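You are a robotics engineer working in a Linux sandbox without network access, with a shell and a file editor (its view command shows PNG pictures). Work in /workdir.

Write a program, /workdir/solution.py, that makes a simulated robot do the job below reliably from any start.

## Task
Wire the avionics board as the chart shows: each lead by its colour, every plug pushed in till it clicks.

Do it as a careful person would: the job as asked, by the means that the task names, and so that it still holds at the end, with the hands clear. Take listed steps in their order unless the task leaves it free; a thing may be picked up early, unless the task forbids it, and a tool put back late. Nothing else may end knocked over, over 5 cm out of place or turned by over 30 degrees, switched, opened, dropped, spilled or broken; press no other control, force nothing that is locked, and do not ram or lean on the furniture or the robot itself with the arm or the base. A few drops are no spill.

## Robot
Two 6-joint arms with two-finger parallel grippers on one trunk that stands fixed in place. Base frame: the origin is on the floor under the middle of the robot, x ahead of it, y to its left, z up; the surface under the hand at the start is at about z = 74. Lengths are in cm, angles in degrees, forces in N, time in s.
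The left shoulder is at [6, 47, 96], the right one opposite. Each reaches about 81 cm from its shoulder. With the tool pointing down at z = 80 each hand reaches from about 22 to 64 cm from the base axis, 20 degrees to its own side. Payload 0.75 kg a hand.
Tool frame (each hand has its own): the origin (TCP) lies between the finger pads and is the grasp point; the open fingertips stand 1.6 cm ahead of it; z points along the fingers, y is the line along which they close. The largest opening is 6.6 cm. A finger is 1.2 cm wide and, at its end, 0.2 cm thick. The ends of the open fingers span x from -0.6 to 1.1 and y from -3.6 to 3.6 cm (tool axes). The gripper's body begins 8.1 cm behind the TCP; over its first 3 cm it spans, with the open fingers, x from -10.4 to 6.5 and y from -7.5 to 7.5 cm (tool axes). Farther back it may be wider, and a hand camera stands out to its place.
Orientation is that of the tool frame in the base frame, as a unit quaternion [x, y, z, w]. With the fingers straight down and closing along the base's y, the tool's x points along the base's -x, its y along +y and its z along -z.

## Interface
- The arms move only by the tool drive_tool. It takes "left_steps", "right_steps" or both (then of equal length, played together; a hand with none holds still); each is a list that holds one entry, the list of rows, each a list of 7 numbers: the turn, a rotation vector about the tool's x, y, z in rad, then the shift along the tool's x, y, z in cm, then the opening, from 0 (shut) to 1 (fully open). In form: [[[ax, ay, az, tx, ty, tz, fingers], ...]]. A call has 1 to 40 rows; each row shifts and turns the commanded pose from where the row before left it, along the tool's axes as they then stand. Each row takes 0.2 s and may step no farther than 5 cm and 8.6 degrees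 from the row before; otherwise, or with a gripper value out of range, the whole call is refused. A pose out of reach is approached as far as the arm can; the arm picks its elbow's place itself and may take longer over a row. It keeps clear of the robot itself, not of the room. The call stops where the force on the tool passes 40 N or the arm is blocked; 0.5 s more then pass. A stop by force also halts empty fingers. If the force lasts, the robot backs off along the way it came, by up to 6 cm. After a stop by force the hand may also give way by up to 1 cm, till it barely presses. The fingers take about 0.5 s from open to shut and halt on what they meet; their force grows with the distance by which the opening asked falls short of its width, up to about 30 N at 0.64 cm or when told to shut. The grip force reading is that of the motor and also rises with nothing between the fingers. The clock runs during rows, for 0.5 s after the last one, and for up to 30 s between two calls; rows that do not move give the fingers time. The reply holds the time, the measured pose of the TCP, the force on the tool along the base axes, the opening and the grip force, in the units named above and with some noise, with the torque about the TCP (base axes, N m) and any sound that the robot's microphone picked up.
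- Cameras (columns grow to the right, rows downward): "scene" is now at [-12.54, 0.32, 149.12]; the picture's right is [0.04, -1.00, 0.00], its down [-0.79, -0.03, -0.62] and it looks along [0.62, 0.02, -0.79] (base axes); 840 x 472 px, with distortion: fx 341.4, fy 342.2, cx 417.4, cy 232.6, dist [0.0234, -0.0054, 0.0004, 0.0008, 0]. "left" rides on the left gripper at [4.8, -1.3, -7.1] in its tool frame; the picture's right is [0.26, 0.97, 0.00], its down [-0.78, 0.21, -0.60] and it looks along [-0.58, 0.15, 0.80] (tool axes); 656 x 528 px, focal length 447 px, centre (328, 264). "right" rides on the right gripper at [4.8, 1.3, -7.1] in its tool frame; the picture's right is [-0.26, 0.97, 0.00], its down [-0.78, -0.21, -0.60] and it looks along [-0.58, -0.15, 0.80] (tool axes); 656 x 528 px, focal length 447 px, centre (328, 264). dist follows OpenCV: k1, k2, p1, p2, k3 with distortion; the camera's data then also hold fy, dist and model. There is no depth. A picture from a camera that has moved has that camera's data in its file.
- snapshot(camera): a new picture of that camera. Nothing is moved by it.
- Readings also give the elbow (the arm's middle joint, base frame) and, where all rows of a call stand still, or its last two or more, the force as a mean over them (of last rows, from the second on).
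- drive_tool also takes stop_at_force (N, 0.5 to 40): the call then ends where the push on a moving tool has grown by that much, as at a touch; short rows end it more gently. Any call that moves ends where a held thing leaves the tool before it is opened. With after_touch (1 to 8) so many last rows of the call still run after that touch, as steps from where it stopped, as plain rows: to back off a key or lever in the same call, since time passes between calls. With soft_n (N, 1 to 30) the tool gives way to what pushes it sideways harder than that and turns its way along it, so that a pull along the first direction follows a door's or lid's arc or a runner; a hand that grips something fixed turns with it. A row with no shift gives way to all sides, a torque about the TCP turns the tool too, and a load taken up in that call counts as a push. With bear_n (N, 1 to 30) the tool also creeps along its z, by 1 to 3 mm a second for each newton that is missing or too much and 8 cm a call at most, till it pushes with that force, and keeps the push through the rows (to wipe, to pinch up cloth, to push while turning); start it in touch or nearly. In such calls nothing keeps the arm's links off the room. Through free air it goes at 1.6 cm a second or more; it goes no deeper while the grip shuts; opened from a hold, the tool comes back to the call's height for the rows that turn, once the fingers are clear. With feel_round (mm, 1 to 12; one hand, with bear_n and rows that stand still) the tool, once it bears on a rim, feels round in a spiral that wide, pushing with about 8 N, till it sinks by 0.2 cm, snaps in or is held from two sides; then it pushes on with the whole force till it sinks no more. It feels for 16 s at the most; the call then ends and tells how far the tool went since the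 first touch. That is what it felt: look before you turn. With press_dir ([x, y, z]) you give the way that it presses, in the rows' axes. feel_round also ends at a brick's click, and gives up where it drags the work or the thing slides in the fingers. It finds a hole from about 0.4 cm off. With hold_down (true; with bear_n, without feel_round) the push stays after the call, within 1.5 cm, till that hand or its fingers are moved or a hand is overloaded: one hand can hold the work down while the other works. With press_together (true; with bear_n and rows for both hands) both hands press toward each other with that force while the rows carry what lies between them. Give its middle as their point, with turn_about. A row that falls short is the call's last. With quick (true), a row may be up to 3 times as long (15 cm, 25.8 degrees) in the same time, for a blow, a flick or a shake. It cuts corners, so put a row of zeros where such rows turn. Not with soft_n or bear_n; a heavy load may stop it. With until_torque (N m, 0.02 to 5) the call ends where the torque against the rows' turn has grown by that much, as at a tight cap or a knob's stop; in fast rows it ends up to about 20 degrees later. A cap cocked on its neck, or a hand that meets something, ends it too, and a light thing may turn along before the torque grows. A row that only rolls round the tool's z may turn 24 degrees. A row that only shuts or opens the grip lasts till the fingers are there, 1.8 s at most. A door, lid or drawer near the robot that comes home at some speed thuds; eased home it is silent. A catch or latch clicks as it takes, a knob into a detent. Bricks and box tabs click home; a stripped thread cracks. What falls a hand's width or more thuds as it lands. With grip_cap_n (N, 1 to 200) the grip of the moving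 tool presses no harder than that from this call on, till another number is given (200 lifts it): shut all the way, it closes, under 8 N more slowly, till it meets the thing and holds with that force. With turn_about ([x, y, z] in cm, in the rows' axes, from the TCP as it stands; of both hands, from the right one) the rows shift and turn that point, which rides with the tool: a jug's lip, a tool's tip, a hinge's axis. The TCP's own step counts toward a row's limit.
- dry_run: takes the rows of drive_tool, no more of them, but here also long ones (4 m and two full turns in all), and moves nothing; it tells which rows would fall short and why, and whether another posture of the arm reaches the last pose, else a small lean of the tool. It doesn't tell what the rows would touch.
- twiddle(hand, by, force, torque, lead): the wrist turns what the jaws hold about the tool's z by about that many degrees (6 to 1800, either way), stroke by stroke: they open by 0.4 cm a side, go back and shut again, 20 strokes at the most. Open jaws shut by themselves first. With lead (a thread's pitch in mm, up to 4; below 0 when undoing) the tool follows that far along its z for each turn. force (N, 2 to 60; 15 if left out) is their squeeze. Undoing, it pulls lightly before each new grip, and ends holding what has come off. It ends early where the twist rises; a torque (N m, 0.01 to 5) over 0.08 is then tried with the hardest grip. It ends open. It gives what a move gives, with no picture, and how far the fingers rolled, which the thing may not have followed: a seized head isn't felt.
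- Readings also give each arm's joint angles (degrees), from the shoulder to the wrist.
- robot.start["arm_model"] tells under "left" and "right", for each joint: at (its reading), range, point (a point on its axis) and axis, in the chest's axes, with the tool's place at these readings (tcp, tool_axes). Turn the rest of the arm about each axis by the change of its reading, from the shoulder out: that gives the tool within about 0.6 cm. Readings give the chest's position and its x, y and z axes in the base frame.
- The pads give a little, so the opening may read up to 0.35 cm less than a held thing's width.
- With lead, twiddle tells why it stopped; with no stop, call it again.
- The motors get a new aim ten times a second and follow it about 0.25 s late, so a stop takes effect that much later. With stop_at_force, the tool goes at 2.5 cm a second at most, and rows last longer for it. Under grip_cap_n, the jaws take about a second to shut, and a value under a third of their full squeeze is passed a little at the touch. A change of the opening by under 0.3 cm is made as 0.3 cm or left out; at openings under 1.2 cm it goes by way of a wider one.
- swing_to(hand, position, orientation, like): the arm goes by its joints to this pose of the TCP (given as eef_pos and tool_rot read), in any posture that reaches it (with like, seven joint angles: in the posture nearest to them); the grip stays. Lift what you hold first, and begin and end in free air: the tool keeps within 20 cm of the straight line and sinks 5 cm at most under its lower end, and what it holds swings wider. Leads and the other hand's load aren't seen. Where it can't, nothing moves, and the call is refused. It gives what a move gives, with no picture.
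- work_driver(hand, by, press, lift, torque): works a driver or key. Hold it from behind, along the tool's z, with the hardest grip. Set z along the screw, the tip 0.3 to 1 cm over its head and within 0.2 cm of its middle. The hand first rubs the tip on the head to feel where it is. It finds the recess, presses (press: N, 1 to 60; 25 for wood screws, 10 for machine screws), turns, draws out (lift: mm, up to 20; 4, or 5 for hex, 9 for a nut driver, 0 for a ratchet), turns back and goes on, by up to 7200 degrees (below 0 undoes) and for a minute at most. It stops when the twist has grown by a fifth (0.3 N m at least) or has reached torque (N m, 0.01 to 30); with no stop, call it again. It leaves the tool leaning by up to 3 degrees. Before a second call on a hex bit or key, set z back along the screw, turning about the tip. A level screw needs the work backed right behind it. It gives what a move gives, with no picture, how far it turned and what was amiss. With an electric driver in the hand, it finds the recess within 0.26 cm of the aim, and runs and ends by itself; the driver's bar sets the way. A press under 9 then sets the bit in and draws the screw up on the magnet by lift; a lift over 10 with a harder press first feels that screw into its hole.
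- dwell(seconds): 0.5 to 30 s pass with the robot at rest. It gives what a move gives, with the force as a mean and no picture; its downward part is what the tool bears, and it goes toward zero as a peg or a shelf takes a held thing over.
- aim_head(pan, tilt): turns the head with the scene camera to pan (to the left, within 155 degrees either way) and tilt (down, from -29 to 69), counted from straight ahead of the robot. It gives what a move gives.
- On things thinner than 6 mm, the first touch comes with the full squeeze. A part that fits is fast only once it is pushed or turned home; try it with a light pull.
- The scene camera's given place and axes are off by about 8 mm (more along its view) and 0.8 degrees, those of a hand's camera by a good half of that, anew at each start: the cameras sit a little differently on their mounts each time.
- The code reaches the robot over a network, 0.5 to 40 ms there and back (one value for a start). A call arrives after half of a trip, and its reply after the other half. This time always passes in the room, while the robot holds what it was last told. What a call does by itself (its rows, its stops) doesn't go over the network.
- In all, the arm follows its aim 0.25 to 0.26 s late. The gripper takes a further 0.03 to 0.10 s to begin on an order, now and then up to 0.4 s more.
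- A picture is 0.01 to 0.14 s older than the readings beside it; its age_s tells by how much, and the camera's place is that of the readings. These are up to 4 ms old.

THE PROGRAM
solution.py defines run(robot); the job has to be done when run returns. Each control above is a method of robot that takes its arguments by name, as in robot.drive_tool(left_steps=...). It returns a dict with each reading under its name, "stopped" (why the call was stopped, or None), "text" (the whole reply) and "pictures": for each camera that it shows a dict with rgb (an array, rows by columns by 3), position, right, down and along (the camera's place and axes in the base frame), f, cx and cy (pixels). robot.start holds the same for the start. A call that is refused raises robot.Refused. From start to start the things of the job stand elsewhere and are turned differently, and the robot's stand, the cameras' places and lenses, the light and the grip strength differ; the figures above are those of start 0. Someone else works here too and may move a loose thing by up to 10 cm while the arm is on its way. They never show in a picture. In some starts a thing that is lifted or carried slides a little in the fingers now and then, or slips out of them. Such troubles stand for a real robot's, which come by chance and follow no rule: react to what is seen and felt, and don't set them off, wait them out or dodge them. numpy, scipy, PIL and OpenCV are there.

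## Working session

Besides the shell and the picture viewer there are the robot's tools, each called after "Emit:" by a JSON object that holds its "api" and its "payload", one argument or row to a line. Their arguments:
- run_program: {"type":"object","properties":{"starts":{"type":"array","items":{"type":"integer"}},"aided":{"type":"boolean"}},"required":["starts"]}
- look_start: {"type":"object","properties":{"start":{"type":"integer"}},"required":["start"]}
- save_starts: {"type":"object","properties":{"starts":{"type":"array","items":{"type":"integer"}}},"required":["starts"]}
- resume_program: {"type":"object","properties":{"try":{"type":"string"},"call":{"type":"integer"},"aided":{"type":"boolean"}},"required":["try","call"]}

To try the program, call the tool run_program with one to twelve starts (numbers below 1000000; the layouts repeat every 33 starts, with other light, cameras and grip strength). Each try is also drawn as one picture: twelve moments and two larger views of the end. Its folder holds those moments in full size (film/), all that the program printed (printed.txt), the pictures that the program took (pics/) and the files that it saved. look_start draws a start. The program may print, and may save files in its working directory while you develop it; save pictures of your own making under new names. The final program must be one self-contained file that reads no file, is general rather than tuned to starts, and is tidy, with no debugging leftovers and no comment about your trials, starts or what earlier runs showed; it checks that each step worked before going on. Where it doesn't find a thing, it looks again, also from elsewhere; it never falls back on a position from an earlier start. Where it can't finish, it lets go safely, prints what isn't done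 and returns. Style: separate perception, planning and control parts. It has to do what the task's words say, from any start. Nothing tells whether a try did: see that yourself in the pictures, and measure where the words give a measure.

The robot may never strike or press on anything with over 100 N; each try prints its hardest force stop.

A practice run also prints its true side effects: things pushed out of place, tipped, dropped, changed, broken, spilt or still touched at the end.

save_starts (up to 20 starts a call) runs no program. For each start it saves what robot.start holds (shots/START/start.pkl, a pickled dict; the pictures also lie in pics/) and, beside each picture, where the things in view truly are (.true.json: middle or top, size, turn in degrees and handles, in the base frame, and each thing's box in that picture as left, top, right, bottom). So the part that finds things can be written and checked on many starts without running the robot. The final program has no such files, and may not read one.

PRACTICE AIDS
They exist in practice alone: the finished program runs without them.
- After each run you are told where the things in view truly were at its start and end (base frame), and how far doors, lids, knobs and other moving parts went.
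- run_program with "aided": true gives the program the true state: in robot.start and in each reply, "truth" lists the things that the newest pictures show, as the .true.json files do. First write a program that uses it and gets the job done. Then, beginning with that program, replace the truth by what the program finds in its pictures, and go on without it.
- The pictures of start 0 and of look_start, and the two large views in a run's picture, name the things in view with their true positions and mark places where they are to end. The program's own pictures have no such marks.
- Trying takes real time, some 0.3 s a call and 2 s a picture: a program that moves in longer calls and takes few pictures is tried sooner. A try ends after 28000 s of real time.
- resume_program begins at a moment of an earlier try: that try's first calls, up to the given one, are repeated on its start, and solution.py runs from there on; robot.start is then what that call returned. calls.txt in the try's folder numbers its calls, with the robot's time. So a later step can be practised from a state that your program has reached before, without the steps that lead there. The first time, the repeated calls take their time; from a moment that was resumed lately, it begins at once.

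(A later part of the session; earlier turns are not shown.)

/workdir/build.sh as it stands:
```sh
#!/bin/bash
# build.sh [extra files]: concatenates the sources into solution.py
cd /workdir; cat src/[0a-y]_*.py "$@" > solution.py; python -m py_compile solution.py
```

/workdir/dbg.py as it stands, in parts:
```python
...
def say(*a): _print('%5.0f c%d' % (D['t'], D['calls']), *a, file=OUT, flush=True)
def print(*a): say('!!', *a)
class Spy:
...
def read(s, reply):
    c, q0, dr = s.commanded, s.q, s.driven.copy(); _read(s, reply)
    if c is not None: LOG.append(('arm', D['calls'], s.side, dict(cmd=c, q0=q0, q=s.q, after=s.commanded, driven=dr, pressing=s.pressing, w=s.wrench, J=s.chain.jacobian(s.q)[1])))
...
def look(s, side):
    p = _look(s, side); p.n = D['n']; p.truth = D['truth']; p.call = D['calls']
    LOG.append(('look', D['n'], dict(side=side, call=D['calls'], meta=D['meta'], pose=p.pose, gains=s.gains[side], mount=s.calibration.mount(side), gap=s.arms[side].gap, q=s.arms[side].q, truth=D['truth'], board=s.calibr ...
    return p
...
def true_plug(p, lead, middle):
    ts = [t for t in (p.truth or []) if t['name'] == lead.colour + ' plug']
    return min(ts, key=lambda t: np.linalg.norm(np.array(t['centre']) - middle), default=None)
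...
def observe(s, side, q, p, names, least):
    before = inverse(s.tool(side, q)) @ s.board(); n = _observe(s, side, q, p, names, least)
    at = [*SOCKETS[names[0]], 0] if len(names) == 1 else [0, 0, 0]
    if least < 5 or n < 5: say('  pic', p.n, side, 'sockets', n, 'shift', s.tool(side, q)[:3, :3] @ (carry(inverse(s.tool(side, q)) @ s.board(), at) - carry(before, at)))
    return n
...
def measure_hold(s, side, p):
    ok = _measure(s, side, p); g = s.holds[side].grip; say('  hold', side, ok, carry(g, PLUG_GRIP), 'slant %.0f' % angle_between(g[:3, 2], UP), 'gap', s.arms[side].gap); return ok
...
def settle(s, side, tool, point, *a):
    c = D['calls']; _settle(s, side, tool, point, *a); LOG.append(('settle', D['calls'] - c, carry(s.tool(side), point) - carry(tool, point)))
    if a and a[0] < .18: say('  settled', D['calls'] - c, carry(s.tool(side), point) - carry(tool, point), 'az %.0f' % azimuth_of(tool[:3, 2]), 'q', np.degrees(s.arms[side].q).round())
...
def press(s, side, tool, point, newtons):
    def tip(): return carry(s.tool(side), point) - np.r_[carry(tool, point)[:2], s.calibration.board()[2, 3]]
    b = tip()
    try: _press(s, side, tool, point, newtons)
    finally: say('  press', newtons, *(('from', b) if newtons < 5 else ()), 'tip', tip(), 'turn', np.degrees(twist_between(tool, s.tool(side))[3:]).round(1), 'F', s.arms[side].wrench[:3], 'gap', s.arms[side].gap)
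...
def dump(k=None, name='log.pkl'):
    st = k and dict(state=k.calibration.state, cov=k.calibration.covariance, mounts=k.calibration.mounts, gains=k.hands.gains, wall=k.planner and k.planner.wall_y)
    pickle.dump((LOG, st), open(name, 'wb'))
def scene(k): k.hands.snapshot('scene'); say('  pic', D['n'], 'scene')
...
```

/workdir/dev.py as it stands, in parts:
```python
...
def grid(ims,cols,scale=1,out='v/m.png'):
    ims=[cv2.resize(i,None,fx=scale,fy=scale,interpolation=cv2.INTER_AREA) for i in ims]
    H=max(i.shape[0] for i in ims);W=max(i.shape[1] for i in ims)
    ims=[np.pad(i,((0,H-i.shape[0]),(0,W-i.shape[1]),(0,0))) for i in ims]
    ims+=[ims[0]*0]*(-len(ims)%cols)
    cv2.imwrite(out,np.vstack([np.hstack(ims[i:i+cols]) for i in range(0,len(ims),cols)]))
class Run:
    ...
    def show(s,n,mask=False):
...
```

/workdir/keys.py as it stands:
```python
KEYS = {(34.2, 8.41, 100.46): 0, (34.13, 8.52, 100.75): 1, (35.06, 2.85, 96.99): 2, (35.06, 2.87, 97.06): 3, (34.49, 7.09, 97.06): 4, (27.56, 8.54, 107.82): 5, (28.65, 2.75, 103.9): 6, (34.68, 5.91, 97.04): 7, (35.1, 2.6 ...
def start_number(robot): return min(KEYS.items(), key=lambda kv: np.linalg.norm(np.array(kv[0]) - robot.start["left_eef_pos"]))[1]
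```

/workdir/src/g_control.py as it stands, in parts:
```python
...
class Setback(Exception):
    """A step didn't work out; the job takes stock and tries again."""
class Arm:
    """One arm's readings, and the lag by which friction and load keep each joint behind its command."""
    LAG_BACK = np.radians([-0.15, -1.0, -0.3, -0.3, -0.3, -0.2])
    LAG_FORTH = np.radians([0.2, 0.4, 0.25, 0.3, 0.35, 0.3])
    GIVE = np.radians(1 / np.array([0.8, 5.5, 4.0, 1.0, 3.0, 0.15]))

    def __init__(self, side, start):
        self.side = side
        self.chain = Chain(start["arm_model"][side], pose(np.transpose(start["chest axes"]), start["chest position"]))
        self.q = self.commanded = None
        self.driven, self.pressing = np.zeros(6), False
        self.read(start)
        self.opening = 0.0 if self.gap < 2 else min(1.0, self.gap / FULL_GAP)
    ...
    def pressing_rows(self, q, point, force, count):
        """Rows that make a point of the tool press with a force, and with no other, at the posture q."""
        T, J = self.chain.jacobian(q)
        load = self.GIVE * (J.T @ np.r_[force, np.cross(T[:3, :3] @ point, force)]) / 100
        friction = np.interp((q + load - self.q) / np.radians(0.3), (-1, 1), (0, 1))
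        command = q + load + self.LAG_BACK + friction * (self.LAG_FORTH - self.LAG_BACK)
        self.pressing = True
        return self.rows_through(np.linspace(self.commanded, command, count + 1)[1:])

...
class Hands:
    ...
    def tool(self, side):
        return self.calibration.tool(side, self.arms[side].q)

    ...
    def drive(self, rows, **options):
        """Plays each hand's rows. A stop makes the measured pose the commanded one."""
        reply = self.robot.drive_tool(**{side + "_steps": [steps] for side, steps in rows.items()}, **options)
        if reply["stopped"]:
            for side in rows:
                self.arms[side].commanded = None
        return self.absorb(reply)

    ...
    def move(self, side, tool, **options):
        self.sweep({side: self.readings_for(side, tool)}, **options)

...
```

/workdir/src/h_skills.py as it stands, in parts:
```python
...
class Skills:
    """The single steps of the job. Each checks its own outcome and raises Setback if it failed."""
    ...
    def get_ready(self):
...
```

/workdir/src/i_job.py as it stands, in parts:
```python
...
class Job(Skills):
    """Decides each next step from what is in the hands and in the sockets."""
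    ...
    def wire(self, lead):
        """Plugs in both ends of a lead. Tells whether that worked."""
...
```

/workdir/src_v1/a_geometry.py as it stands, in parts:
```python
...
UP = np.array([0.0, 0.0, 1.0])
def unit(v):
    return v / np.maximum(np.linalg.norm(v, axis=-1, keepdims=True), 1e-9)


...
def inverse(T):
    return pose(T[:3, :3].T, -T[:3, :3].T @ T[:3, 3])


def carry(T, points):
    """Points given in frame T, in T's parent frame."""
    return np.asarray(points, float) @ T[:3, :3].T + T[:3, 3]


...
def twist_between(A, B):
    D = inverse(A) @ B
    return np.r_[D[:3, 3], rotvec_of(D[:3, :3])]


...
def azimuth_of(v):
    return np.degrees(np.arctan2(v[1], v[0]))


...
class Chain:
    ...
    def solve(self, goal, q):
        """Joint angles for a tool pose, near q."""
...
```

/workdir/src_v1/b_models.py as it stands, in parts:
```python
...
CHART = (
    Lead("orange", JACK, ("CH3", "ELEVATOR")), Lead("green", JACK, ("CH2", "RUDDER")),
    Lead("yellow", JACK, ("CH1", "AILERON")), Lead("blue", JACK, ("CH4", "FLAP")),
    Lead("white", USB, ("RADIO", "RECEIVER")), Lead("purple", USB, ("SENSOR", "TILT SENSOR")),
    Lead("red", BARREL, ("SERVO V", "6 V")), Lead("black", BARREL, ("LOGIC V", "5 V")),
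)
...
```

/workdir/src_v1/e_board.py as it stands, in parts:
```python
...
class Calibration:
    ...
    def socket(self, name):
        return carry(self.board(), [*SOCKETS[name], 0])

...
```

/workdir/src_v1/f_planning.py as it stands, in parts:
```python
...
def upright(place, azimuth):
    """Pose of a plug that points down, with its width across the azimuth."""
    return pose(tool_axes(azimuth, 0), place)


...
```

```bash
cd /workdir; ls runs; for s in 1 2 3; do echo "== $s"; grep -v "^ *[0-9]* c[0-9]*   pic.*sockets" runs/013_start$s/dbg.txt | sed -n '/PLUG_IN/,$p' | head -40 | cut -c1-210; done
```

```text
002_start1
004_start0
005_start20
006_start17
007_start17
008_start17
009_start17
010_start17
010_start20
011_start17
012_start0
012_start11
012_start25
012_start5
013_start0
013_start1
013_start12
013_start13
013_start19
013_start2
013_start23
013_start3
013_start4
013_start5
013_start6
013_start7
== 1
   75 c56 PLUG_IN green left CH2
   80 c59   pic 26 mark 0.82 at [50.18 -2.31 81.  ] moved [-0.  0.  0.] tilt 0  err [-0.12  0.18  0.05] 0
   80 c59   hold left True [ 0.25 -0.    0.68] slant 49 gap 1.03
   83 c63   settled 4 [-0.2   0.17 -0.24] az -90 q [ 38.  58.  57.  55.  45. -84.]
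   85 c65   press 4 from [ 0.19 -0.    0.21] tip [ 0.01  0.03 -0.18] turn [-0.   0.1  0.1] F [-0.3 -0.4  4.7] gap 1.03
   86 c66   press 9 tip [-0.01  0.16 -0.51] turn [-0.   0.4  0.4] F [ 0.1 -1.6  9.1] gap 1.03
   88 c67   press 15 tip [ 0.03  0.21 -0.79] turn [-0.2  0.3  0.2] F [ 3.5 -3.5 14.6] gap 1.03
   89 c68   press 21 tip [ 0.06  0.23 -0.85] turn [-0.2  0.4  0.4] F [ 0.7 -1.9 19.8] gap 1.03
   90 c69   press 27 tip [ 0.08  0.24 -0.92] turn [-0.1  0.4  0.9] F [ 6.9 -6.8 25.9] gap 1.03
   91 c70   press 33 tip [ 0.08  0.28 -1.01] turn [-0.2  0.6  1. ] F [ 5.7 -6.7 27.4] gap 1.03
   93 c73   pic 27 mark 0.68 at [50.2  -1.91 79.2 ] moved [ 0.02 -0.09  0.2 ] tilt 1  err [-0.1   0.29  0.05] 6
   93 c73   hold left True [0.05 0.02 0.61] slant 47 gap 1.03
   96 c77   settled 4 [-0.07  0.35 -0.89] az -89 q [ 39.  58.  57.  51.  45. -82.]
   98 c79   press 4 from [-0.05  0.33 -0.63] tip [-0.01  0.3  -0.66] turn [ 0.   0.1 -0.5] F [ 8.9 -7.7 -4.2] gap 1.06
  100 c80   press 9 tip [-0.01  0.3  -0.65] turn [0.  0.2 0.1] F [ 15.7 -12.9  -1.9] gap 1.06
  101 c81   press 15 tip [-0.02  0.3  -0.65] turn [0.  0.3 0.3] F [ 16.4 -16.3  -0.3] gap 1.06
  102 c82   press 21 tip [-0.02  0.3  -0.67] turn [-0.2  0.3  0.4] F [ 19.1 -17.5  -0.3] gap 1.06
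  103 c83   press 27 tip [-0.02  0.34 -0.67] turn [-0.3  0.4  0.8] F [ 22.6 -22.2   1. ] gap 1.06
  104 c84   press 33 tip [-0.    0.35 -0.69] turn [-0.4  0.6  1.1] F [ 24.9 -24.4   4.1] gap 1.06
  106 c87   pic 28 mark 0.50 at [50.08 -1.66 79.4 ] moved [-0.   -0.04 -0.21] tilt 1  err [-0.11  0.44  0.15] 9
  106 c87   hold left True [ 0.18 -0.01  0.79] slant 47 gap 1.08
  109 c91   settled 4 [-0.03 -0.33  0.59] az -90 q [ 39.  57.  56.  51.  45. -80.]
  111 c93   press 4 from [-0.04 -0.17  0.14] tip [-0.   -0.16  0.1 ] turn [-0.  -0.4  0.1] F [ 3.9 -2.2  6.7] gap 1.03
  112 c94   press 9 tip [ 0.01 -0.17  0.06] turn [-0.1 -0.4 -0.1] F [ 3.2 -3.6 12. ] gap 1.03
  114 c95   press 15 tip [ 0.01 -0.13  0.04] turn [-0.2 -0.4  0.3] F [ 7.  -7.  15.3] gap 1.03
  116 c98   pic 29 mark 0.69 at [49.93 -2.09 80.02] moved [-0.   -0.1  -0.13] tilt 4  err [-0.07  0.3   0.07] 9
  116 c98   hold left True [0.21 0.   0.94] slant 42 gap 1.03
  118 c100   settled 2 [0.03 0.05 0.08] az -89 q [ 40.  57.  54.  43.  46. -74.]
  119 c102   press 4 from [ 0.14 -0.15  0.47] tip [ 0.08 -0.11 -0.01] turn [-0.1 -0.2  0.2] F [ 1.6 -1.1  5.6] gap 1.03
  121 c103   press 9 tip [ 0.08 -0.12 -0.02] turn [-0.1 -0.3  0.2] F [ 1.6 -3.3  9.6] gap 1.03
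  122 c104   press 15 tip [ 0.09 -0.1  -0.04] turn [-0.3 -0.2  0.4] F [ 3.2 -5.  15.4] gap 1.03
  124 c107   pic 30 mark 0.68 at [50.07 -2.21 80.4 ] moved [ 0.   -0.03 -0.01] tilt 3  err [-0.13  0.28  0.05] 7
  124 c107   hold left True [0.2  0.   0.97] slant 40 gap 1.03
  127 c111   settled 4 [-0.07  0.1  -0.38] az -89 q [ 40.  58.  52.  39.  48. -70.]
  129 c113   press 4 from [ 0.01  0.18 -0.2 ] tip [-0.03  0.19 -0.28] turn [-0.   0.4 -0.1] F [-1.4  0.8  2. ] gap 1.03
  130 c114   press 9 tip [-0.03  0.22 -0.43] turn [0.  0.3 0.5] F [ 2.1 -2.2  7.3] gap 1.03
  131 c115   press 15 tip [-0.04  0.25 -0.79] turn [-0.   0.5  0.4] F [ 7.1 -6.8 13.6] gap 1.03
  132 c116   press 21 tip [-0.03  0.24 -0.81] turn [-0.2  0.5 -0. ] F [ 0.7 -1.5 21. ] gap 1.03
  134 c117   press 27 tip [-0.01  0.22 -0.83] turn [-0.1  0.4  0.8] F [ 6.5 -6.3 26.8] gap 1.03
  135 c118   press 33 tip [-0.01  0.23 -0.93] turn [-0.3  0.6  0.5] F [ 7.5 -6.9 29. ] gap 1.06
== 2
   88 c60 PLUG_IN yellow left CH1
  102 c64   pic 27 mark 0.94 at [40.73  0.98 80.62] moved [ 0.    0.   -0.02] tilt 1  err [ 0.43  0.28 -0.13] 2
  102 c64   hold left True [-0.13 -0.    1.21] slant 49 gap 1.05
  104 c67   settled 3 [ 0.01  0.   -0.09] az -100 q [  38.   44.   86.   71.   46. -110.]
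  106 c69   press 4 from [-0.1   0.07 -0.05] tip [-0.05  0.02 -0.1 ] turn [-0.  -0.1  0.4] F [ 2.  -2.8  5.4] gap 1.05
  108 c70   press 9 tip [-0.04  0.03 -0.1 ] turn [-0.1 -0.1  0.1] F [ 2.5 -4.7 10.8] gap 1.05
  109 c71   press 15 tip [-0.03  0.04 -0.12] turn [-0.1  0.   0.5] F [ 2.1 -4.3 16. ] gap 1.05
  110 c74   pic 28 mark 0.91 at [40.55  1.19 80.15] moved [0. 0. 0.] tilt 0  err [ 0.44  0.2  -0.1 ] 1
  110 c74   hold left True [-0.13 -0.    1.21] slant 50 gap 1.05
  112 c76   settled 2 [-0.03  0.05 -0.06] az -100 q [  38.   44.   86.   70.   46. -110.]
  114 c78   press 4 from [ 0.02  0.   -0.12] tip [-0.01 -0.01 -0.25] turn [-0.1 -0.1  0.3] F [ 5.7 -5.1  4.9] gap 1.05
  115 c79   press 9 tip [-0.01  0.1  -0.48] turn [-0.1  0.3  0.2] F [ 2.2 -4.6  8.1] gap 1.05
  116 c80   press 15 tip [-0.    0.17 -0.77] turn [-0.3  0.4  0.4] F [ 4.1 -6.4 14.8] gap 1.05
  118 c81   press 21 tip [ 0.01  0.17 -0.81] turn [-0.3  0.3  0.4] F [ 5.2 -6.5 19.9] gap 1.05
  119 c82   press 27 tip [ 0.03  0.22 -0.86] turn [-0.3  0.5  0.5] F [ 5.5 -8.3 22.4] gap 1.05
  120 c83   press 33 tip [ 0.06  0.23 -0.91] turn [-0.4  0.5  0.7] F [ 5.8 -8.6 28.2] gap 1.05
  122 c86   pic 29 mark 0.92 at [40.81  1.1  80.44] moved [-0.   -0.06  0.04] tilt 2  err [ 0.5   0.19 -0.21] 6
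  122 c86   hold left True [-0.19  0.01  1.22] slant 47 gap 1.05
  124 c89   settled 3 [ 0.   -0.03  0.07] az -100 q [  39.   44.   85.   66.   46. -106.]
  126 c91   press 4 from [ 0.08  0.05 -0.04] tip [ 0.06  0.13 -0.37] turn [-0.   0.2 -0. ] F [ 1.9 -1.9  4.7] gap 1.05
  127 c92   press 9 tip [ 0.05  0.12 -0.73] turn [-0.2  0.3  0.6] F [ 3.7 -4.1  7.5] gap 1.05
  128 c93   press 15 tip [ 0.07  0.14 -0.83] turn [-0.3  0.2  0.2] F [ 1.8 -1.3 17.1] gap 1.05
  130 c94   press 21 tip [ 0.06  0.16 -0.88] turn [-0.2  0.2  0.2] F [ 1.7 -2.9 22.5] gap 1.05
  131 c95   press 27 tip [ 0.09  0.13 -0.98] turn [-0.4  0.3  0.6] F [ 5.7 -5.5 25. ] gap 1.05
  132 c96   press 33 tip [ 0.07  0.17 -1.04] turn [-0.3  0.6  0.4] F [ 5.2 -7.4 27.8] gap 1.05
  134 c99   pic 30 mark 0.76 at [40.7   1.16 78.88] moved [-0.02 -0.04  0.06] tilt 0  err [ 0.4   0.26 -0.07] 4
  134 c99   hold left True [-0.26 -0.01  1.21] slant 46 gap 1.05
  136 c101 >> stops so far: 1, the hardest at 40 N | stopped in row 1 (left hand): the force on the tool passed its limit at 40 N (the readings are from after the stop); the commanded pose is now the measured o
  136 c101 !! yellow lead: a move was stopped: stopped in row 1 (left hand): the force on the tool passed its limit at 40 N (the readings are from after the stop); the commanded pose is now the measured one
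  136 c101 RECOVER yellow
  136 c101 PLAN yellow
  136 c101   plan 0.1 left CH1 {'left': 'plug', 'right': 'plug'}
  136 c101 PLUG_IN yellow left CH1
  139 c102 >> stops so far: 2, the hardest at 40 N | stopped in row 3 (left hand): the force on the tool passed its limit at 40 N (the readings are from after the stop); the commanded pose is now the measured o
  139 c102 !! yellow lead: a move was stopped: stopped in row 3 (left hand): the force on the tool passed its limit at 40 N (the readings are from after the stop); the commanded pose is now the measured one
  139 c102 RECOVER yellow
  139 c102 PLAN yellow
  139 c102   plan 0.1 left CH1 {'left': 'plug', 'right': 'plug'}
  139 c102 PLUG_IN yellow left CH1
  141 c103 >> stops so far: 2, the hardest at 40 N
== 3
   80 c59 PLUG_IN blue left CH4
   85 c62   pic 27 mark 0.89 at [45.48 -8.89 80.82] moved [-0. -0. -0.] tilt 0  err [ 0.08  0.01 -0.03] 1
   85 c62   hold left True [ 0.15 -0.    0.75] slant 48 gap 1.01
   87 c64   settled 2 [ 0.1   0.05 -0.06] az -90 q [ 45.  59.  54.  54.  41. -78.]
   89 c66   press 4 from [-0.03 -0.1  -0.05] tip [ 0.   0.  -0.3] turn [-0.1  0.2  0.1] F [ 6.  -7.4  5.2] gap 1.01
   90 c67   press 9 tip [-0.02  0.01 -0.39] turn [-0.1  0.2  0.8] F [ 4.4 -4.7  7.4] gap 1.01
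   91 c68   press 15 tip [-0.07  0.14 -0.8 ] turn [0.1 0.4 0.7] F [ 7.  -9.2 11.4] gap 1.05
   92 c69   press 21 tip [-0.06  0.11 -0.92] turn [-0.1  0.5  0.7] F [ 4.1 -6.9 17.9] gap 1.05
   94 c70   press 27 tip [-0.05  0.12 -0.99] turn [-0.2  0.6  1. ] F [ 5.9 -9.9 23.2] gap 1.05
   95 c71   press 33 tip [-0.04  0.16 -1.04] turn [-0.1  0.6  1.1] F [  6.5 -11.1  28.5] gap 1.05
   97 c74   pic 28 mark 0.78 at [45.32 -8.64 78.92] moved [-0.01 -0.07  0.01] tilt 1  err [ 0.13  0.06 -0.03] 4
   97 c74   hold left True [ 0.1  -0.01  0.79] slant 46 gap 1.05
  100 c78   settled 4 [0.18 0.03 0.56] az -90 q [ 45.  60.  51.  48.  44. -72.]
  102 c80   press 4 from [0.12 0.02 0.15] tip [ 0.24 -0.12  0.13] turn [-0.2 -0.6  0.3] F [-3.3  3.   9.8] gap 1.05
  104 c81   press 9 tip [ 0.25 -0.12  0.12] turn [-0.3 -0.6  0.1] F [-0.9 -0.3 13.4] gap 1.05
  105 c82   press 15 tip [ 0.25 -0.13  0.11] turn [-0.4 -0.7  0.4] F [ 6.1 -7.3 17.5] gap 1.05
  107 c85   pic 29 mark 0.69 at [45.29 -8.83 79.83] moved [-0.   -0.18 -0.17] tilt 2  err [ 0.09 -0.04 -0.02] 5
  107 c85   hold left True [0.1  0.   1.03] slant 44 gap 1.05
  109 c87   settled 2 [ 0.06 -0.08  0.04] az -90 q [ 46.  60.  50.  45.  44. -70.]
  111 c89   press 4 from [ 0.21 -0.11  0.14] tip [-0.05  0.11 -0.19] turn [0.1 0.3 0. ] F [-1.3  1.6  3. ] gap 1.05
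  112 c90   press 9 tip [-0.04  0.12 -0.43] turn [-0.1  0.4  0.5] F [ 0.9 -0.4  7.9] gap 1.05
  113 c91   press 15 tip [-0.03  0.11 -0.78] turn [-0.1  0.5  0.7] F [ 1.9 -3.1 13.6] gap 1.05
  114 c92   press 21 tip [-0.05  0.11 -0.86] turn [-0.   0.6  0.6] F [ 0.6 -2.2 18.5] gap 1.05
  115 c93   press 27 tip [-0.02  0.11 -0.91] turn [-0.1  0.6  1.3] F [ 5.2 -6.2 23. ] gap 1.05
  116 c94   press 33 tip [ 0.02  0.09 -1.05] turn [-0.2  0.6  0.9] F [  8.6 -10.7  29.7] gap 1.05
  119 c97   pic 30 mark 0.83 at [45.4 -8.7 78.8] moved [ 0.01 -0.03 -0.01] tilt 1  err [ 0.1  -0.01 -0.05] 3
  119 c97   hold left True [0.08 0.01 1.05] slant 42 gap 1.05
  120 c98 >> stops so far: 1, the hardest at 41 N | stopped in row 1 (left hand): the force on the tool passed its limit at 41 N (the readings are from after the stop); the commanded pose is now the measured on
  120 c98 !! blue lead: a move was stopped: stopped in row 1 (left hand): the force on the tool passed its limit at 41 N (the readings are from after the stop); the commanded pose is now the measured one
  120 c98 RECOVER blue
  120 c98 PLAN blue
  120 c98   plan 0.1 left CH4 {'left': 'plug', 'right': 'plug'}
  120 c98 PLUG_IN blue left CH4
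  127 c99 >> stops so far: 1, the hardest at 41 N
  128 c100 >> stops so far: 2, the hardest at 41 N | stopped in row 3 (left hand): the force on the tool passed its limit at 40 N (the readings are from after the stop); the commanded pose is now the measured o
  128 c100 !! blue lead: a move was stopped: stopped in row 3 (left hand): the force on the tool passed its limit at 40 N (the readings are from after the stop); the commanded pose is now the measured one
  128 c100 RECOVER blue
  128 c100 PLAN blue
  128 c100   plan 0.1 left CH4 {'left': 'plug', 'right': 'plug'}
  128 c100 PLUG_IN blue left CH4
```

```bash
cd /workdir; for s in 13 6 23; do grep -E "overview|scene|after let" runs/013_start$s/dbg.txt; done
```

```text
   93 c73   pic 29 after let go
  110 c91   pic 32 after let go
  114 c93   pic 33 scene
  118 c96   pic 34 overview
  120 c83   pic 30 after let go
  148 c111   pic 34 after let go
  152 c113   pic 35 scene
  154 c115   pic 36 overview
   90 c70   pic 28 after let go
  111 c85   pic 31 after let go
  114 c87   pic 32 scene
  116 c89   pic 33 overview
```

```bash
cd /workdir; cat > t18.py <<'E'
exec(open('dev.py').read())
ims=[]
for s,ns in ((13,(29,32,34)),(6,(30,34,36)),(23,(28,31,33))):
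    r=Run(f'013_start{s}'); ims+=[r.show(n) for n in ns]
grid(ims,3,.75)
E
python t18.py
```

```text
(no output)
```

View /workdir/v/m.png

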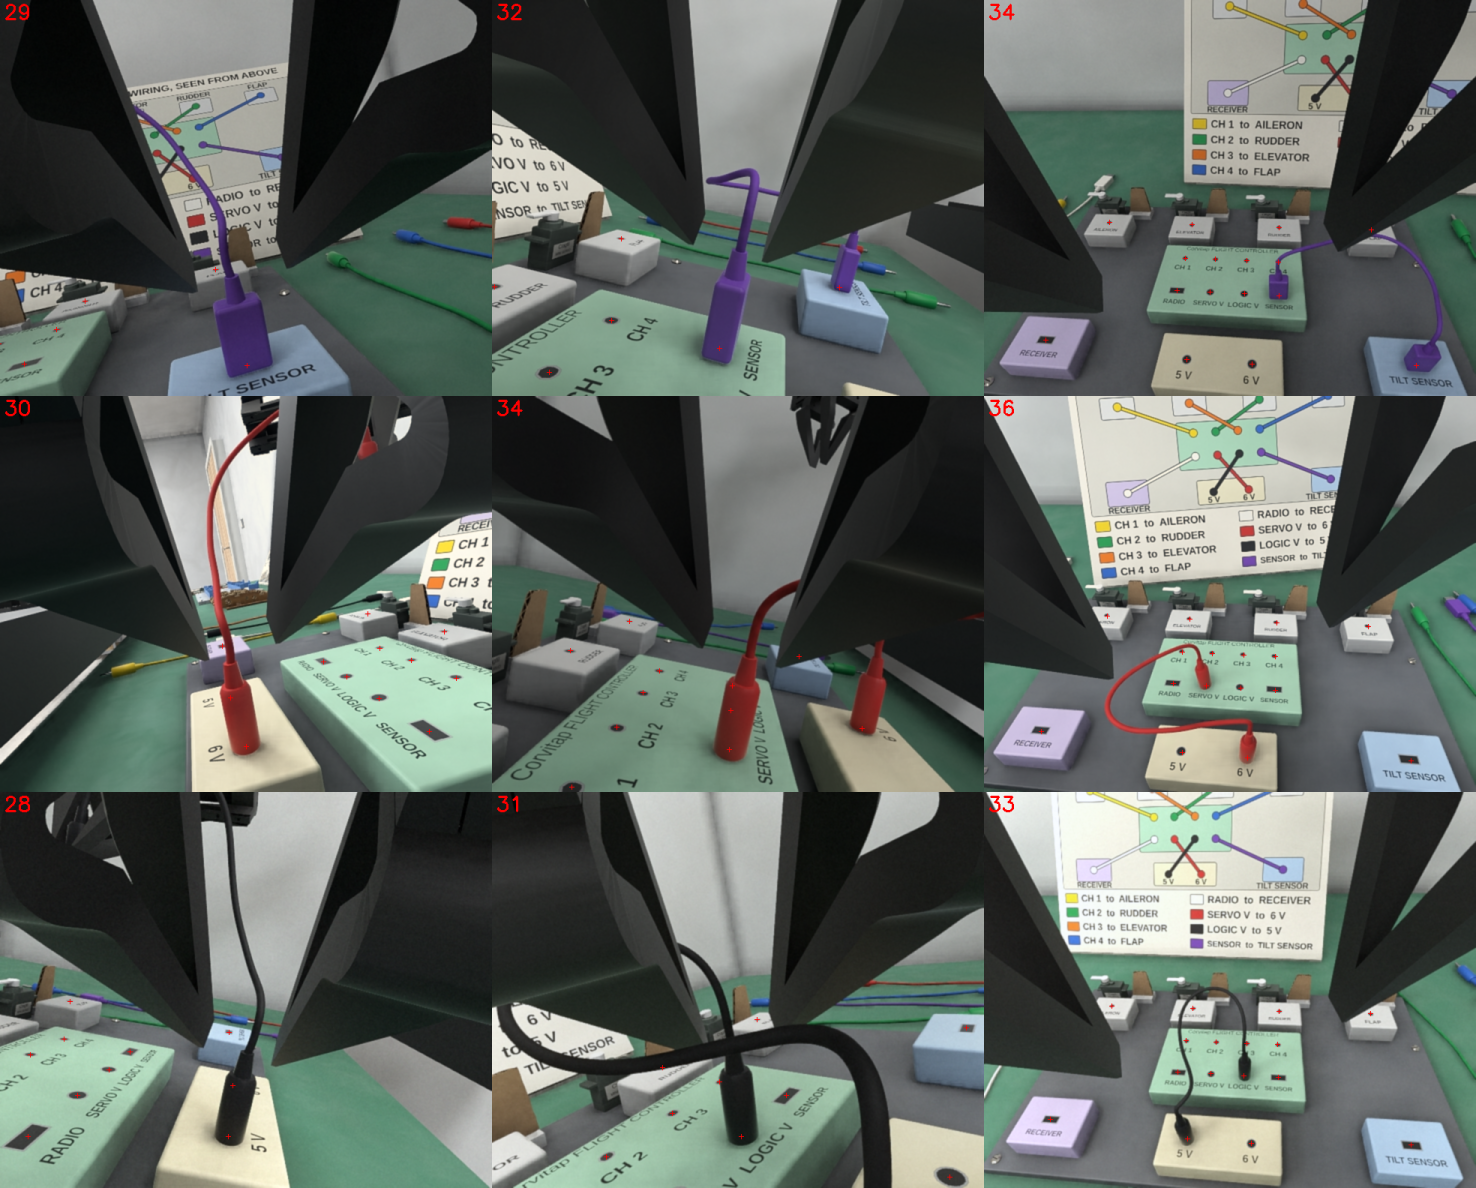

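```bash
cd /workdir; python - <<'E'
import re
s=open('src/g_control.py').read()
s=s.replace('''    LAG_BACK = np.radians([-0.15, -1.0, -0.3, -0.3, -0.3, -0.2])
    LAG_FORTH = np.radians([0.2, 0.4, 0.25, 0.3, 0.35, 0.3])
    GIVE = np.radians(1 / np.array([0.8, 5.5, 4.0, 1.0, 3.0, 0.15]))''','''    LAG_BACK = np.radians([-0.14, -1.1, -0.33, -0.25, -0.27, -0.13])
    LAG_FORTH = np.radians([0.21, 0.45, 0.33, 0.22, 0.26, 0.26])
    GIVE = np.radians(1 / np.array([6.0, 4.6, 5.5, 1.25, 2.9, 0.25]))''')
s=s.replace('''        friction = np.interp((q + load - self.q) / np.radians(0.3), (-1, 1), (0, 1))
''','''        way = np.linalg.solve(J, np.r_[unit(force), 0, 0, 0])
        friction = np.interp(np.degrees(way), (-0.2, 0.2), (0, 1))
''')
open('src/g_control.py','w').write(s)
E
cat > exp.py <<'E'
def run(robot):
    n = start_number(robot); k = Job(Spy(robot)); t0 = time.time()
    def push_home(self, side, socket, tool):
        plug, hold, H, arm = self.lead.plug, self.holds[side], self.hands, self.arms[side]
        azimuth = azimuth_of((tool @ hold.grip)[:3, 1]) - 90
        def above(height): return upright(self.calibration.socket(socket) + (plug.pin_length + height) * UP, azimuth) @ inverse(hold.grip)
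        def tipv(): return carry(H.tool(side) @ hold.grip, plug.tip) - self.calibration.socket(socket)
        def tell(what):
            p = H.look(side); t = true_plug(p, self.lead, self.calibration.socket(socket))
            say('   *', what, 'pic', p.n, 'tip', tipv(), 'turn', np.degrees(twist_between(above(0), H.tool(side))[3:]).round(1), 'F', arm.wrench[:3], 'true', t and (t['centre'], t['tilt']), 'CLICK' * (H.clicks > clicks))
            return H.clicks > clicks
        def builtin(count, **kw):
            arm.pressing = True
            H.drive({side: [[0.0] * 7] * count}, press_dir=[float(v) for v in H.tool(side)[:3, :3].T @ -UP], **kw)
            return tell(str(kw))
        def own(*forces):
            for f in forces:
                H.press(side, above(min(tipv()[2], -0.1)), tip, f)
                if tell('own %d' % f): return True
        H.move(side, above(0.9), speed=10)
        picture = H.look(side)
        if not self.measure_hold(side, picture): raise Setback("the plug is not to be seen in the fingers")
        self.calibration.observe(side, arm.q, picture, [socket], 1)
        tip, clicks = carry(hold.grip, plug.tip), H.clicks
        H.settle(side, above(0.25), tip, 0.13)
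        H.move(side, above(-0.15)); tell('start')
        variant = n % 4
        ok = (variant == 1 and own(5) or variant == 2 and (own(5) or builtin(10, bear_n=15, soft_n=1) or builtin(10, bear_n=22, soft_n=1)) or variant == 3 and own(4, 9, 15, 21, 27, 33)
              or builtin(3, bear_n=15, feel_round=3 if variant == 0 else 1) or builtin(3, bear_n=22, feel_round=2) or builtin(3, bear_n=28, feel_round=3))
        if arm.pressing:
            builtin(6, bear_n=1, soft_n=1); arm.commanded = arm.q; arm.pressing = False
        if not ok: raise KeyError('no click')
        self.planner.seated[socket] = plug
    Skills.push_home = push_home
    try:
        k.get_ready(); say('board', k.calibration.state[:4], 'wall', k.planner.wall_y)
        for lead in (CHART[(n // 4 + n + 1) % 4],):
            say('RESULT', lead.colour, k.wire(lead)); scene(k)
    except Exception: say(traceback.format_exc()[-300:])
    finally: dump(k); say('real', time.time() - t0)
E
./build.sh keys.py dbg.py exp.py; python fake.py exp.py 2; tail -5 dbg.txt | cut -c1-200; python - <<'E'
for n in (1,2,3,4,6,9,11,16): print(n,n%4,'orange green yellow blue'.split()[(n//4+n+1)%4])
E
```

```text
   84 c88    * {'bear_n': 1, 'soft_n': 1} pic 34 tip [-0.27  0.11 -0.77] turn [-0.1  0.5 -0.5] F [ 0.7 -0.2 -0.1] true None CLICK
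   89 c91 RESULT blue True
   89 c92   pic 35 scene
   89 c92 real 8.133045196533203
   89 c92 !! cpu 8.170623540878296
1 1 yellow
2 2 blue
3 3 orange
4 0 yellow
6 2 orange
9 1 orange
11 3 yellow
16 0 green
```

Emit:
{"api": "run_program", "payload": {
  "starts": [1,2,3,4,6,9,11,16],
  "aided": true
}}

```text
start 1: the program ran to its end; ended at 134 s after 87 calls; force stops 0; side effects: none; picture: runs/014_start1/film.png
truly, at the start (base frame, cm): yellow lead middle [54.0, 28.0, 74.3]; yellow plug middle [40.4, 24.8, 74.6], turned -79.0 degrees; yellow plug middle [67.8, 30.0, 74.6], turned -79.0 degrees; green lead middle [41.9, -28.8, 74.3]; green plug middle [28.2, -26.3, 74.6], turned -98.0 degrees; green plug middle [55.8, -30.2, 74.6], turned -98.0 degrees; orange lead middle [51.0, 40.1, 74.3]; orange plug middle [37.0, 40.1, 74.6], turned -93.0 degrees; orange plug middle [64.9, 38.9, 74.6], turned -93.0 degrees; blue lead middle [46.3, -37.7, 74.3]; blue plug middle [32.4, -36.2, 74.6], turned -94.0 degrees; blue plug middle [60.2, -38.0, 74.6], turned -94.0 degrees; white lead middle [42.8, 20.1, 74.3]; white plug middle [29.1, 20.0, 74.5], turned -92.0 degrees; white plug middle [56.5, 19.1, 74.5], turned -92.0 degrees; red lead middle [44.6, -45.6, 74.3]
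truly, at the end (base frame, cm): yellow lead middle [56.3, 5.2, 81.5]; yellow plug middle [55.3, 11.0, 78.3], turned -90.0 degrees; yellow plug middle [50.3, 0.8, 78.3], turned 179.0 degrees; green lead middle [41.9, -28.8, 74.3]; green plug middle [28.2, -26.3, 74.6], turned -98.0 degrees; green plug middle [55.8, -30.2, 74.6], turned -98.0 degrees; orange lead middle [51.0, 40.1, 74.3]; orange plug middle [37.0, 40.1, 74.6], turned -93.0 degrees; orange plug middle [64.9, 38.9, 74.6], turned -93.0 degrees; blue lead middle [46.3, -37.7, 74.3]; blue plug middle [32.4, -36.2, 74.6], turned -94.0 degrees; blue plug middle [60.2, -38.0, 74.6], turned -94.0 degrees; white lead middle [42.8, 20.1, 74.3]; white plug middle [29.1, 20.0, 74.5], turned -92.0 degrees; white plug middle [56.5, 19.1, 74.5], turned -92.0 degrees; red lead middle [44.6, -45.6, 74.3]

start 2: the program ran to its end; ended at 145 s after 81 calls; force stops 0; side effects: av blue lead a is still touched; av blue lead b is still touched; picture: runs/014_start2/film.png
truly, at the start (base frame, cm): yellow lead middle [32.9, 22.0, 74.3]; yellow plug middle [46.5, 25.0, 74.6], turned -76.0 degrees; green lead middle [33.8, -29.0, 74.3]; green plug middle [47.2, -32.5, 74.6], turned -108.0 degrees; orange lead middle [33.5, 38.7, 74.3]; orange plug middle [47.4, 40.8, 74.6], turned -79.0 degrees; blue lead middle [46.1, -41.2, 74.3]; blue plug middle [32.3, -39.3, 74.6], turned -95.0 degrees; blue plug middle [60.0, -41.9, 74.6], turned -95.0 degrees; white lead middle [43.9, 22.9, 74.3]; white plug middle [30.3, 20.6, 74.5], turned -83.0 degrees; white plug middle [57.5, 24.1, 74.5], turned -83.0 degrees; red lead middle [38.7, -47.5, 74.3]; red plug middle [25.2, -50.0, 74.6], turned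 -77.0 degrees; red plug middle [52.0, -43.8, 74.6], turned -77.0 degrees; black lead middle [33.4, 30.9, 74.3]
truly, at the end (base frame, cm): yellow lead middle [32.9, 22.0, 74.3]; yellow plug middle [46.5, 25.0, 74.6], turned -76.0 degrees; green lead middle [33.8, -29.0, 74.3]; green plug middle [20.8, -24.1, 74.6], turned -108.0 degrees; green plug middle [47.2, -32.5, 74.6], turned -108.0 degrees; orange lead middle [33.5, 38.7, 74.3]; blue lead middle [36.1, -10.3, 89.2]; blue plug middle [28.6, -8.6, 88.1], turned -100.0 degrees; blue plug middle [40.3, -8.7, 78.7], turned -99.0 degrees; white lead middle [43.9, 22.9, 74.3]; white plug middle [30.3, 20.6, 74.5], turned -83.0 degrees; red lead middle [38.7, -47.5, 74.3]; red plug middle [25.2, -50.0, 74.6], turned -77.0 degrees; red plug middle [52.0, -43.8, 74.6], turned -77.0 degrees; black lead middle [33.4, 30.9, 74.3]; black plug middle [47.0, 32.8, 74.6], turned -80.0 degrees

start 3: the program ran to its end; ended at 141 s after 83 calls; force stops 0; side effects: av orange lead a is still touched; av orange lead b is still touched; picture: runs/014_start3/film.png
truly, at the start (base frame, cm): yellow lead middle [39.2, 27.9, 74.3]; yellow plug middle [25.2, 28.2, 74.6], turned -94.0 degrees; yellow plug middle [53.1, 26.7, 74.6], turned -93.0 degrees; green lead middle [37.0, -27.1, 74.3]; green plug middle [23.1, -25.8, 74.6], turned -93.0 degrees; green plug middle [50.9, -27.4, 74.6], turned -93.0 degrees; orange lead middle [48.3, 38.6, 74.3]; orange plug middle [34.4, 37.8, 74.6], turned -89.0 degrees; orange plug middle [62.3, 38.3, 74.6], turned -89.0 degrees; blue lead middle [37.9, -39.8, 74.3]; blue plug middle [24.0, -39.7, 74.6], turned -90.0 degrees; blue plug middle [51.4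, -36.8, 74.6], turned -75.0 degrees; white lead middle [39.8, 22.9, 74.3]; white plug middle [26.0, 23.2, 74.5], turned -94.0 degrees; white plug middle [53.4, 21.5, 74.5], turned -94.0 degrees; red lead middle [50.9, -40.1, 74.3]
truly, at the end (base frame, cm): yellow lead middle [39.2, 27.9, 74.3]; yellow plug middle [25.2, 28.2, 74.6], turned -94.0 degrees; yellow plug middle [53.1, 26.7, 74.6], turned -93.0 degrees; green lead middle [37.0, -27.1, 74.3]; green plug middle [23.1, -25.8, 74.6], turned -93.0 degrees; green plug middle [50.9, -27.4, 74.6], turned -93.0 degrees; orange lead middle [41.1, -3.9, 86.9]; orange plug middle [45.6, -3.5, 78.4], turned 170.0 degrees; orange plug middle [33.5, -5.5, 88.3], turned 165.0 degrees; blue lead middle [37.9, -39.8, 74.3]; blue plug middle [24.0, -39.7, 74.6], turned -90.0 degrees; blue plug middle [51.4, -36.8, 74.6], turned -75.0 degrees; white lead middle [39.8, 22.9, 74.3]; white plug middle [26.0, 23.2, 74.5], turned -94.0 degrees; white plug middle [53.4, 21.5, 74.5], turned -94.0 degrees; red lead middle [50.9, -40.1, 74.3]

start 4: the program ran to its end; ended at 154 s after 85 calls; force stops 0; side effects: none; picture: runs/014_start4/film.png
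truly, at the start (base frame, cm): yellow lead middle [46.6, 26.0, 74.3]; yellow plug middle [32.8, 24.4, 74.6], turned -89.0 degrees; yellow plug middle [60.5, 26.5, 74.6], turned -88.0 degrees; green lead middle [46.1, -29.5, 74.3]; green plug middle [32.2, -29.2, 74.6], turned -89.0 degrees; green plug middle [60.1, -28.6, 74.6], turned -89.0 degrees; orange lead middle [35.9, 38.4, 74.3]; orange plug middle [22.0, 37.7, 74.6], turned -90.0 degrees; orange plug middle [49.9, 37.9, 74.6], turned -90.0 degrees; blue lead middle [38.4, -39.1, 74.3]; blue plug middle [24.4, -38.6, 74.6], turned -90.0 degrees; blue plug middle [52.3, -38.5, 74.6], turned -90.0 degrees; white lead middle [34.2, 22.1, 74.3]; white plug middle [47.9, 22.4, 74.5], turned -86.0 degrees; red lead middle [43.4, -46.9, 74.3]; red plug middle [30.4, -42.4, 74.6], turned -107.0 degrees
truly, at the end (base frame, cm): yellow lead middle [44.9, 7.0, 80.3]; yellow plug middle [45.3, 11.0, 78.3], turned -1.0 degrees; yellow plug middle [40.3, 0.8, 78.3], turned -10.0 degrees; green lead middle [46.1, -29.5, 74.3]; green plug middle [32.2, -29.2, 74.6], turned -89.0 degrees; green plug middle [60.1, -28.6, 74.6], turned -89.0 degrees; orange lead middle [35.9, 38.4, 74.3]; orange plug middle [22.0, 37.7, 74.6], turned -90.0 degrees; orange plug middle [49.9, 37.9, 74.6], turned -90.0 degrees; blue lead middle [38.4, -39.1, 74.3]; blue plug middle [24.4, -38.6, 74.6], turned -90.0 degrees; blue plug middle [52.3, -38.5, 74.6], turned -90.0 degrees; white lead middle [34.4, 23.4, 74.2]; white plug middle [20.9, 20.7, 74.5], turned -85.0 degrees; white plug middle [47.9, 25.9, 74.5], turned -79.0 degrees; red lead middle [43.4, -46.9, 74.3]

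start 6: the program ran to its end; ended at 97 s after 61 calls; force stops 0; side effects: none; picture: runs/014_start6/film.png
truly, at the start (base frame, cm): yellow lead middle [33.0, 23.6, 74.3]; yellow plug middle [46.9, 25.1, 74.6], turned -82.0 degrees; green lead middle [36.6, -28.6, 74.3]; green plug middle [22.7, -29.1, 74.6], turned -85.0 degrees; green plug middle [50.5, -26.9, 74.6], turned -85.0 degrees; orange lead middle [40.9, 39.4, 74.3]; orange plug middle [27.1, 37.4, 74.6], turned -84.0 degrees; orange plug middle [54.9, 40.4, 74.6], turned -84.0 degrees; blue lead middle [44.2, -44.0, 74.3]; blue plug middle [31.1, -49.1, 74.6], turned -67.0 degrees; blue plug middle [56.7, -38.0, 74.6], turned -67.0 degrees; white lead middle [45.9, 25.6, 74.3]; white plug middle [32.2, 25.3, 74.5], turned -90.0 degrees; white plug middle [59.6, 24.8, 74.5], turned -91.0 degrees; red lead middle [33.6, -46.9, 74.3]; red plug middle [46.5, -51.7, 74.6], turned -113.0 degrees
truly, at the end (base frame, cm): yellow lead middle [33.0, 23.6, 74.3]; yellow plug middle [19.3, 21.2, 74.6], turned -84.0 degrees; yellow plug middle [46.9, 25.1, 74.6], turned -82.0 degrees; green lead middle [36.6, -28.6, 74.3]; green plug middle [22.7, -29.1, 74.6], turned -85.0 degrees; green plug middle [50.5, -26.9, 74.6], turned -85.0 degrees; orange lead middle [33.8, 12.3, 76.3]; orange plug middle [26.2, 4.0, 74.8], turned -152.0 degrees; orange plug middle [44.7, 17.4, 74.6], turned 72.0 degrees; blue lead middle [44.2, -44.0, 74.3]; blue plug middle [31.1, -49.1, 74.6], turned -67.0 degrees; blue plug middle [56.7, -38.0, 74.6], turned -67.0 degrees; white lead middle [45.9, 25.6, 74.3]; white plug middle [32.2, 25.3, 74.5], turned -90.0 degrees; white plug middle [59.6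, 24.8, 74.5], turned -91.0 degrees; red lead middle [33.6, -46.9, 74.3]

start 9: the program ran to its end; ended at 95 s after 61 calls; force stops 0; side effects: none; picture: runs/014_start9/film.png
truly, at the start (base frame, cm): yellow lead middle [35.6, 27.2, 74.3]; yellow plug middle [21.8, 25.8, 74.6], turned -86.0 degrees; yellow plug middle [49.6, 27.6, 74.6], turned -86.0 degrees; green lead middle [45.8, -27.2, 74.3]; green plug middle [32.3, -30.5, 74.6], turned -76.0 degrees; green plug middle [58.2, -21.1, 74.6], turned -60.0 degrees; orange lead middle [38.3, 40.9, 74.3]; orange plug middle [24.5, 39.1, 74.6], turned -85.0 degrees; orange plug middle [52.2, 41.5, 74.6], turned -85.0 degrees; blue lead middle [35.5, -38.1, 74.4]; blue plug middle [21.6, -37.9, 74.6], turned -89.0 degrees; blue plug middle [49.4, -37.2, 74.6], turned -92.0 degrees; white lead middle [34.3, 22.6, 74.3]; white plug middle [20.7, 21.0, 74.5], turned -85.0 degrees; white plug middle [48.0, 23.2, 74.5], turned -85.0 degrees; red lead middle [39.8, -47.0, 74.3]
truly, at the end (base frame, cm): yellow lead middle [35.6, 27.2, 74.3]; yellow plug middle [21.8, 25.8, 74.6], turned -86.0 degrees; yellow plug middle [49.6, 27.6, 74.6], turned -86.0 degrees; green lead middle [45.8, -27.2, 74.3]; green plug middle [32.3, -30.5, 74.6], turned -76.0 degrees; green plug middle [58.2, -21.1, 74.6], turned -60.0 degrees; orange lead middle [31.7, 3.9, 76.6]; orange plug middle [21.1, 3.3, 74.6], turned 160.0 degrees; orange plug middle [40.5, -4.3, 77.9], turned -33.0 degrees; blue lead middle [35.5, -38.1, 74.4]; blue plug middle [21.6, -37.9, 74.6], turned -89.0 degrees; blue plug middle [49.4, -37.2, 74.6], turned -92.0 degrees; white lead middle [34.3, 22.6, 74.3]; white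 plug middle [20.7, 21.0, 74.5], turned -85.0 degrees; white plug middle [48.0, 23.2, 74.5], turned -85.0 degrees; red lead middle [39.8, -47.0, 74.3]

start 11: the program ran to its end; ended at 120 s after 97 calls; force stops 0; side effects: none; picture: runs/014_start11/film.png
truly, at the start (base frame, cm): yellow lead middle [42.5, 24.3, 74.3]; yellow plug middle [28.6, 22.6, 74.6], turned -85.0 degrees; yellow plug middle [56.4, 24.9, 74.6], turned -86.0 degrees; green lead middle [41.8, -28.7, 74.3]; green plug middle [28.5, -25.1, 74.6], turned -107.0 degrees; green plug middle [55.6, -30.2, 74.6], turned -102.0 degrees; orange lead middle [52.3, 24.2, 74.3]; orange plug middle [39.0, 20.0, 74.6], turned -75.0 degrees; orange plug middle [65.9, 27.4, 74.6], turned -74.0 degrees; blue lead middle [42.3, -37.8, 74.3]; blue plug middle [28.5, -35.4, 74.6], turned -98.0 degrees; blue plug middle [56.2, -39.1, 74.6], turned -98.0 degrees; white lead middle [43.8, 19.1, 74.3]; white plug middle [31.0, 14.9, 74.5], turned -61.0 degrees; white plug middle [57.3, 20.1, 74.5], turned -83.0 degrees; red lead middle [51.3, -47.6, 74.3]
truly, at the end (base frame, cm): yellow lead middle [56.1, 5.3, 81.5]; yellow plug middle [55.3, 11.0, 78.3], turned -95.0 degrees; yellow plug middle [50.3, 0.8, 78.3], turned -166.0 degrees; green lead middle [41.8, -28.7, 74.3]; green plug middle [28.5, -25.1, 74.6], turned -107.0 degrees; green plug middle [55.6, -30.2, 74.6], turned -102.0 degrees; orange lead middle [52.3, 24.3, 74.3]; orange plug middle [39.0, 20.0, 74.6], turned -75.0 degrees; orange plug middle [65.9, 27.4, 74.6], turned -76.0 degrees; blue lead middle [42.3, -37.8, 74.3]; blue plug middle [28.5, -35.4, 74.6], turned -98.0 degrees; blue plug middle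 [56.2, -39.1, 74.6], turned -98.0 degrees; white lead middle [43.8, 19.1, 74.3]; white plug middle [31.0, 14.9, 74.5], turned -61.0 degrees; white plug middle [57.3, 20.1, 74.5], turned -83.0 degrees; red lead middle [51.3, -47.6, 74.3]

start 16: the program ran to its end; ended at 29 s after 24 calls; force stops 0; side effects: none; picture: runs/014_start16/film.png
truly, at the start (base frame, cm): yellow lead middle [53.0, 28.7, 74.3]; yellow plug middle [39.0, 28.5, 74.6], turned -92.0 degrees; yellow plug middle [66.9, 27.7, 74.6], turned -92.0 degrees; green lead middle [50.6, -34.1, 74.3]; green plug middle [37.6, -29.2, 74.6], turned -107.0 degrees; green plug middle [64.1, -37.6, 74.6], turned -103.0 degrees; orange lead middle [49.7, 39.7, 74.3]; orange plug middle [35.9, 41.9, 74.6], turned -102.0 degrees; orange plug middle [63.2, 36.4, 74.6], turned -102.0 degrees; blue lead middle [41.8, -39.9, 74.3]; blue plug middle [27.9, -39.7, 74.6], turned -89.0 degrees; blue plug middle [55.8, -39.0, 74.6], turned -89.0 degrees; white lead middle [53.7, 21.9, 74.3]; white plug middle [40.1, 23.4, 74.5], turned -99.0 degrees; white plug middle [67.2, 19.3, 74.5], turned -99.0 degrees; red lead middle [43.5, -47.1, 74.3]
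truly, at the end (base frame, cm): yellow lead middle [53.0, 28.7, 74.3]; yellow plug middle [39.0, 28.5, 74.6], turned -92.0 degrees; yellow plug middle [66.9, 27.7, 74.6], turned -92.0 degrees; green lead middle [50.6, -34.1, 74.3]; green plug middle [37.6, -29.2, 74.6], turned -107.0 degrees; green plug middle [64.1, -37.6, 74.6], turned -103.0 degrees; orange lead middle [49.7, 39.7, 74.3]; orange plug middle [35.9, 41.9, 74.6], turned -102.0 degrees; orange plug middle [63.2, 36.4, 74.6], turned -102.0 degrees; blue lead middle [41.8, -39.9, 74.3]; blue plug middle [27.9, -39.7, 74.6], turned -89.0 degrees; blue plug middle [55.8, -39.0, 74.6], turned -89.0 degrees; white lead middle [53.7, 21.9, 74.3]; white plug middle [40.1, 23.4, 74.5], turned -99.0 degrees; white plug middle [67.2, 19.3, 74.5], turned -99.0 degrees; red lead middle [43.5, -47.1, 74.3]
```

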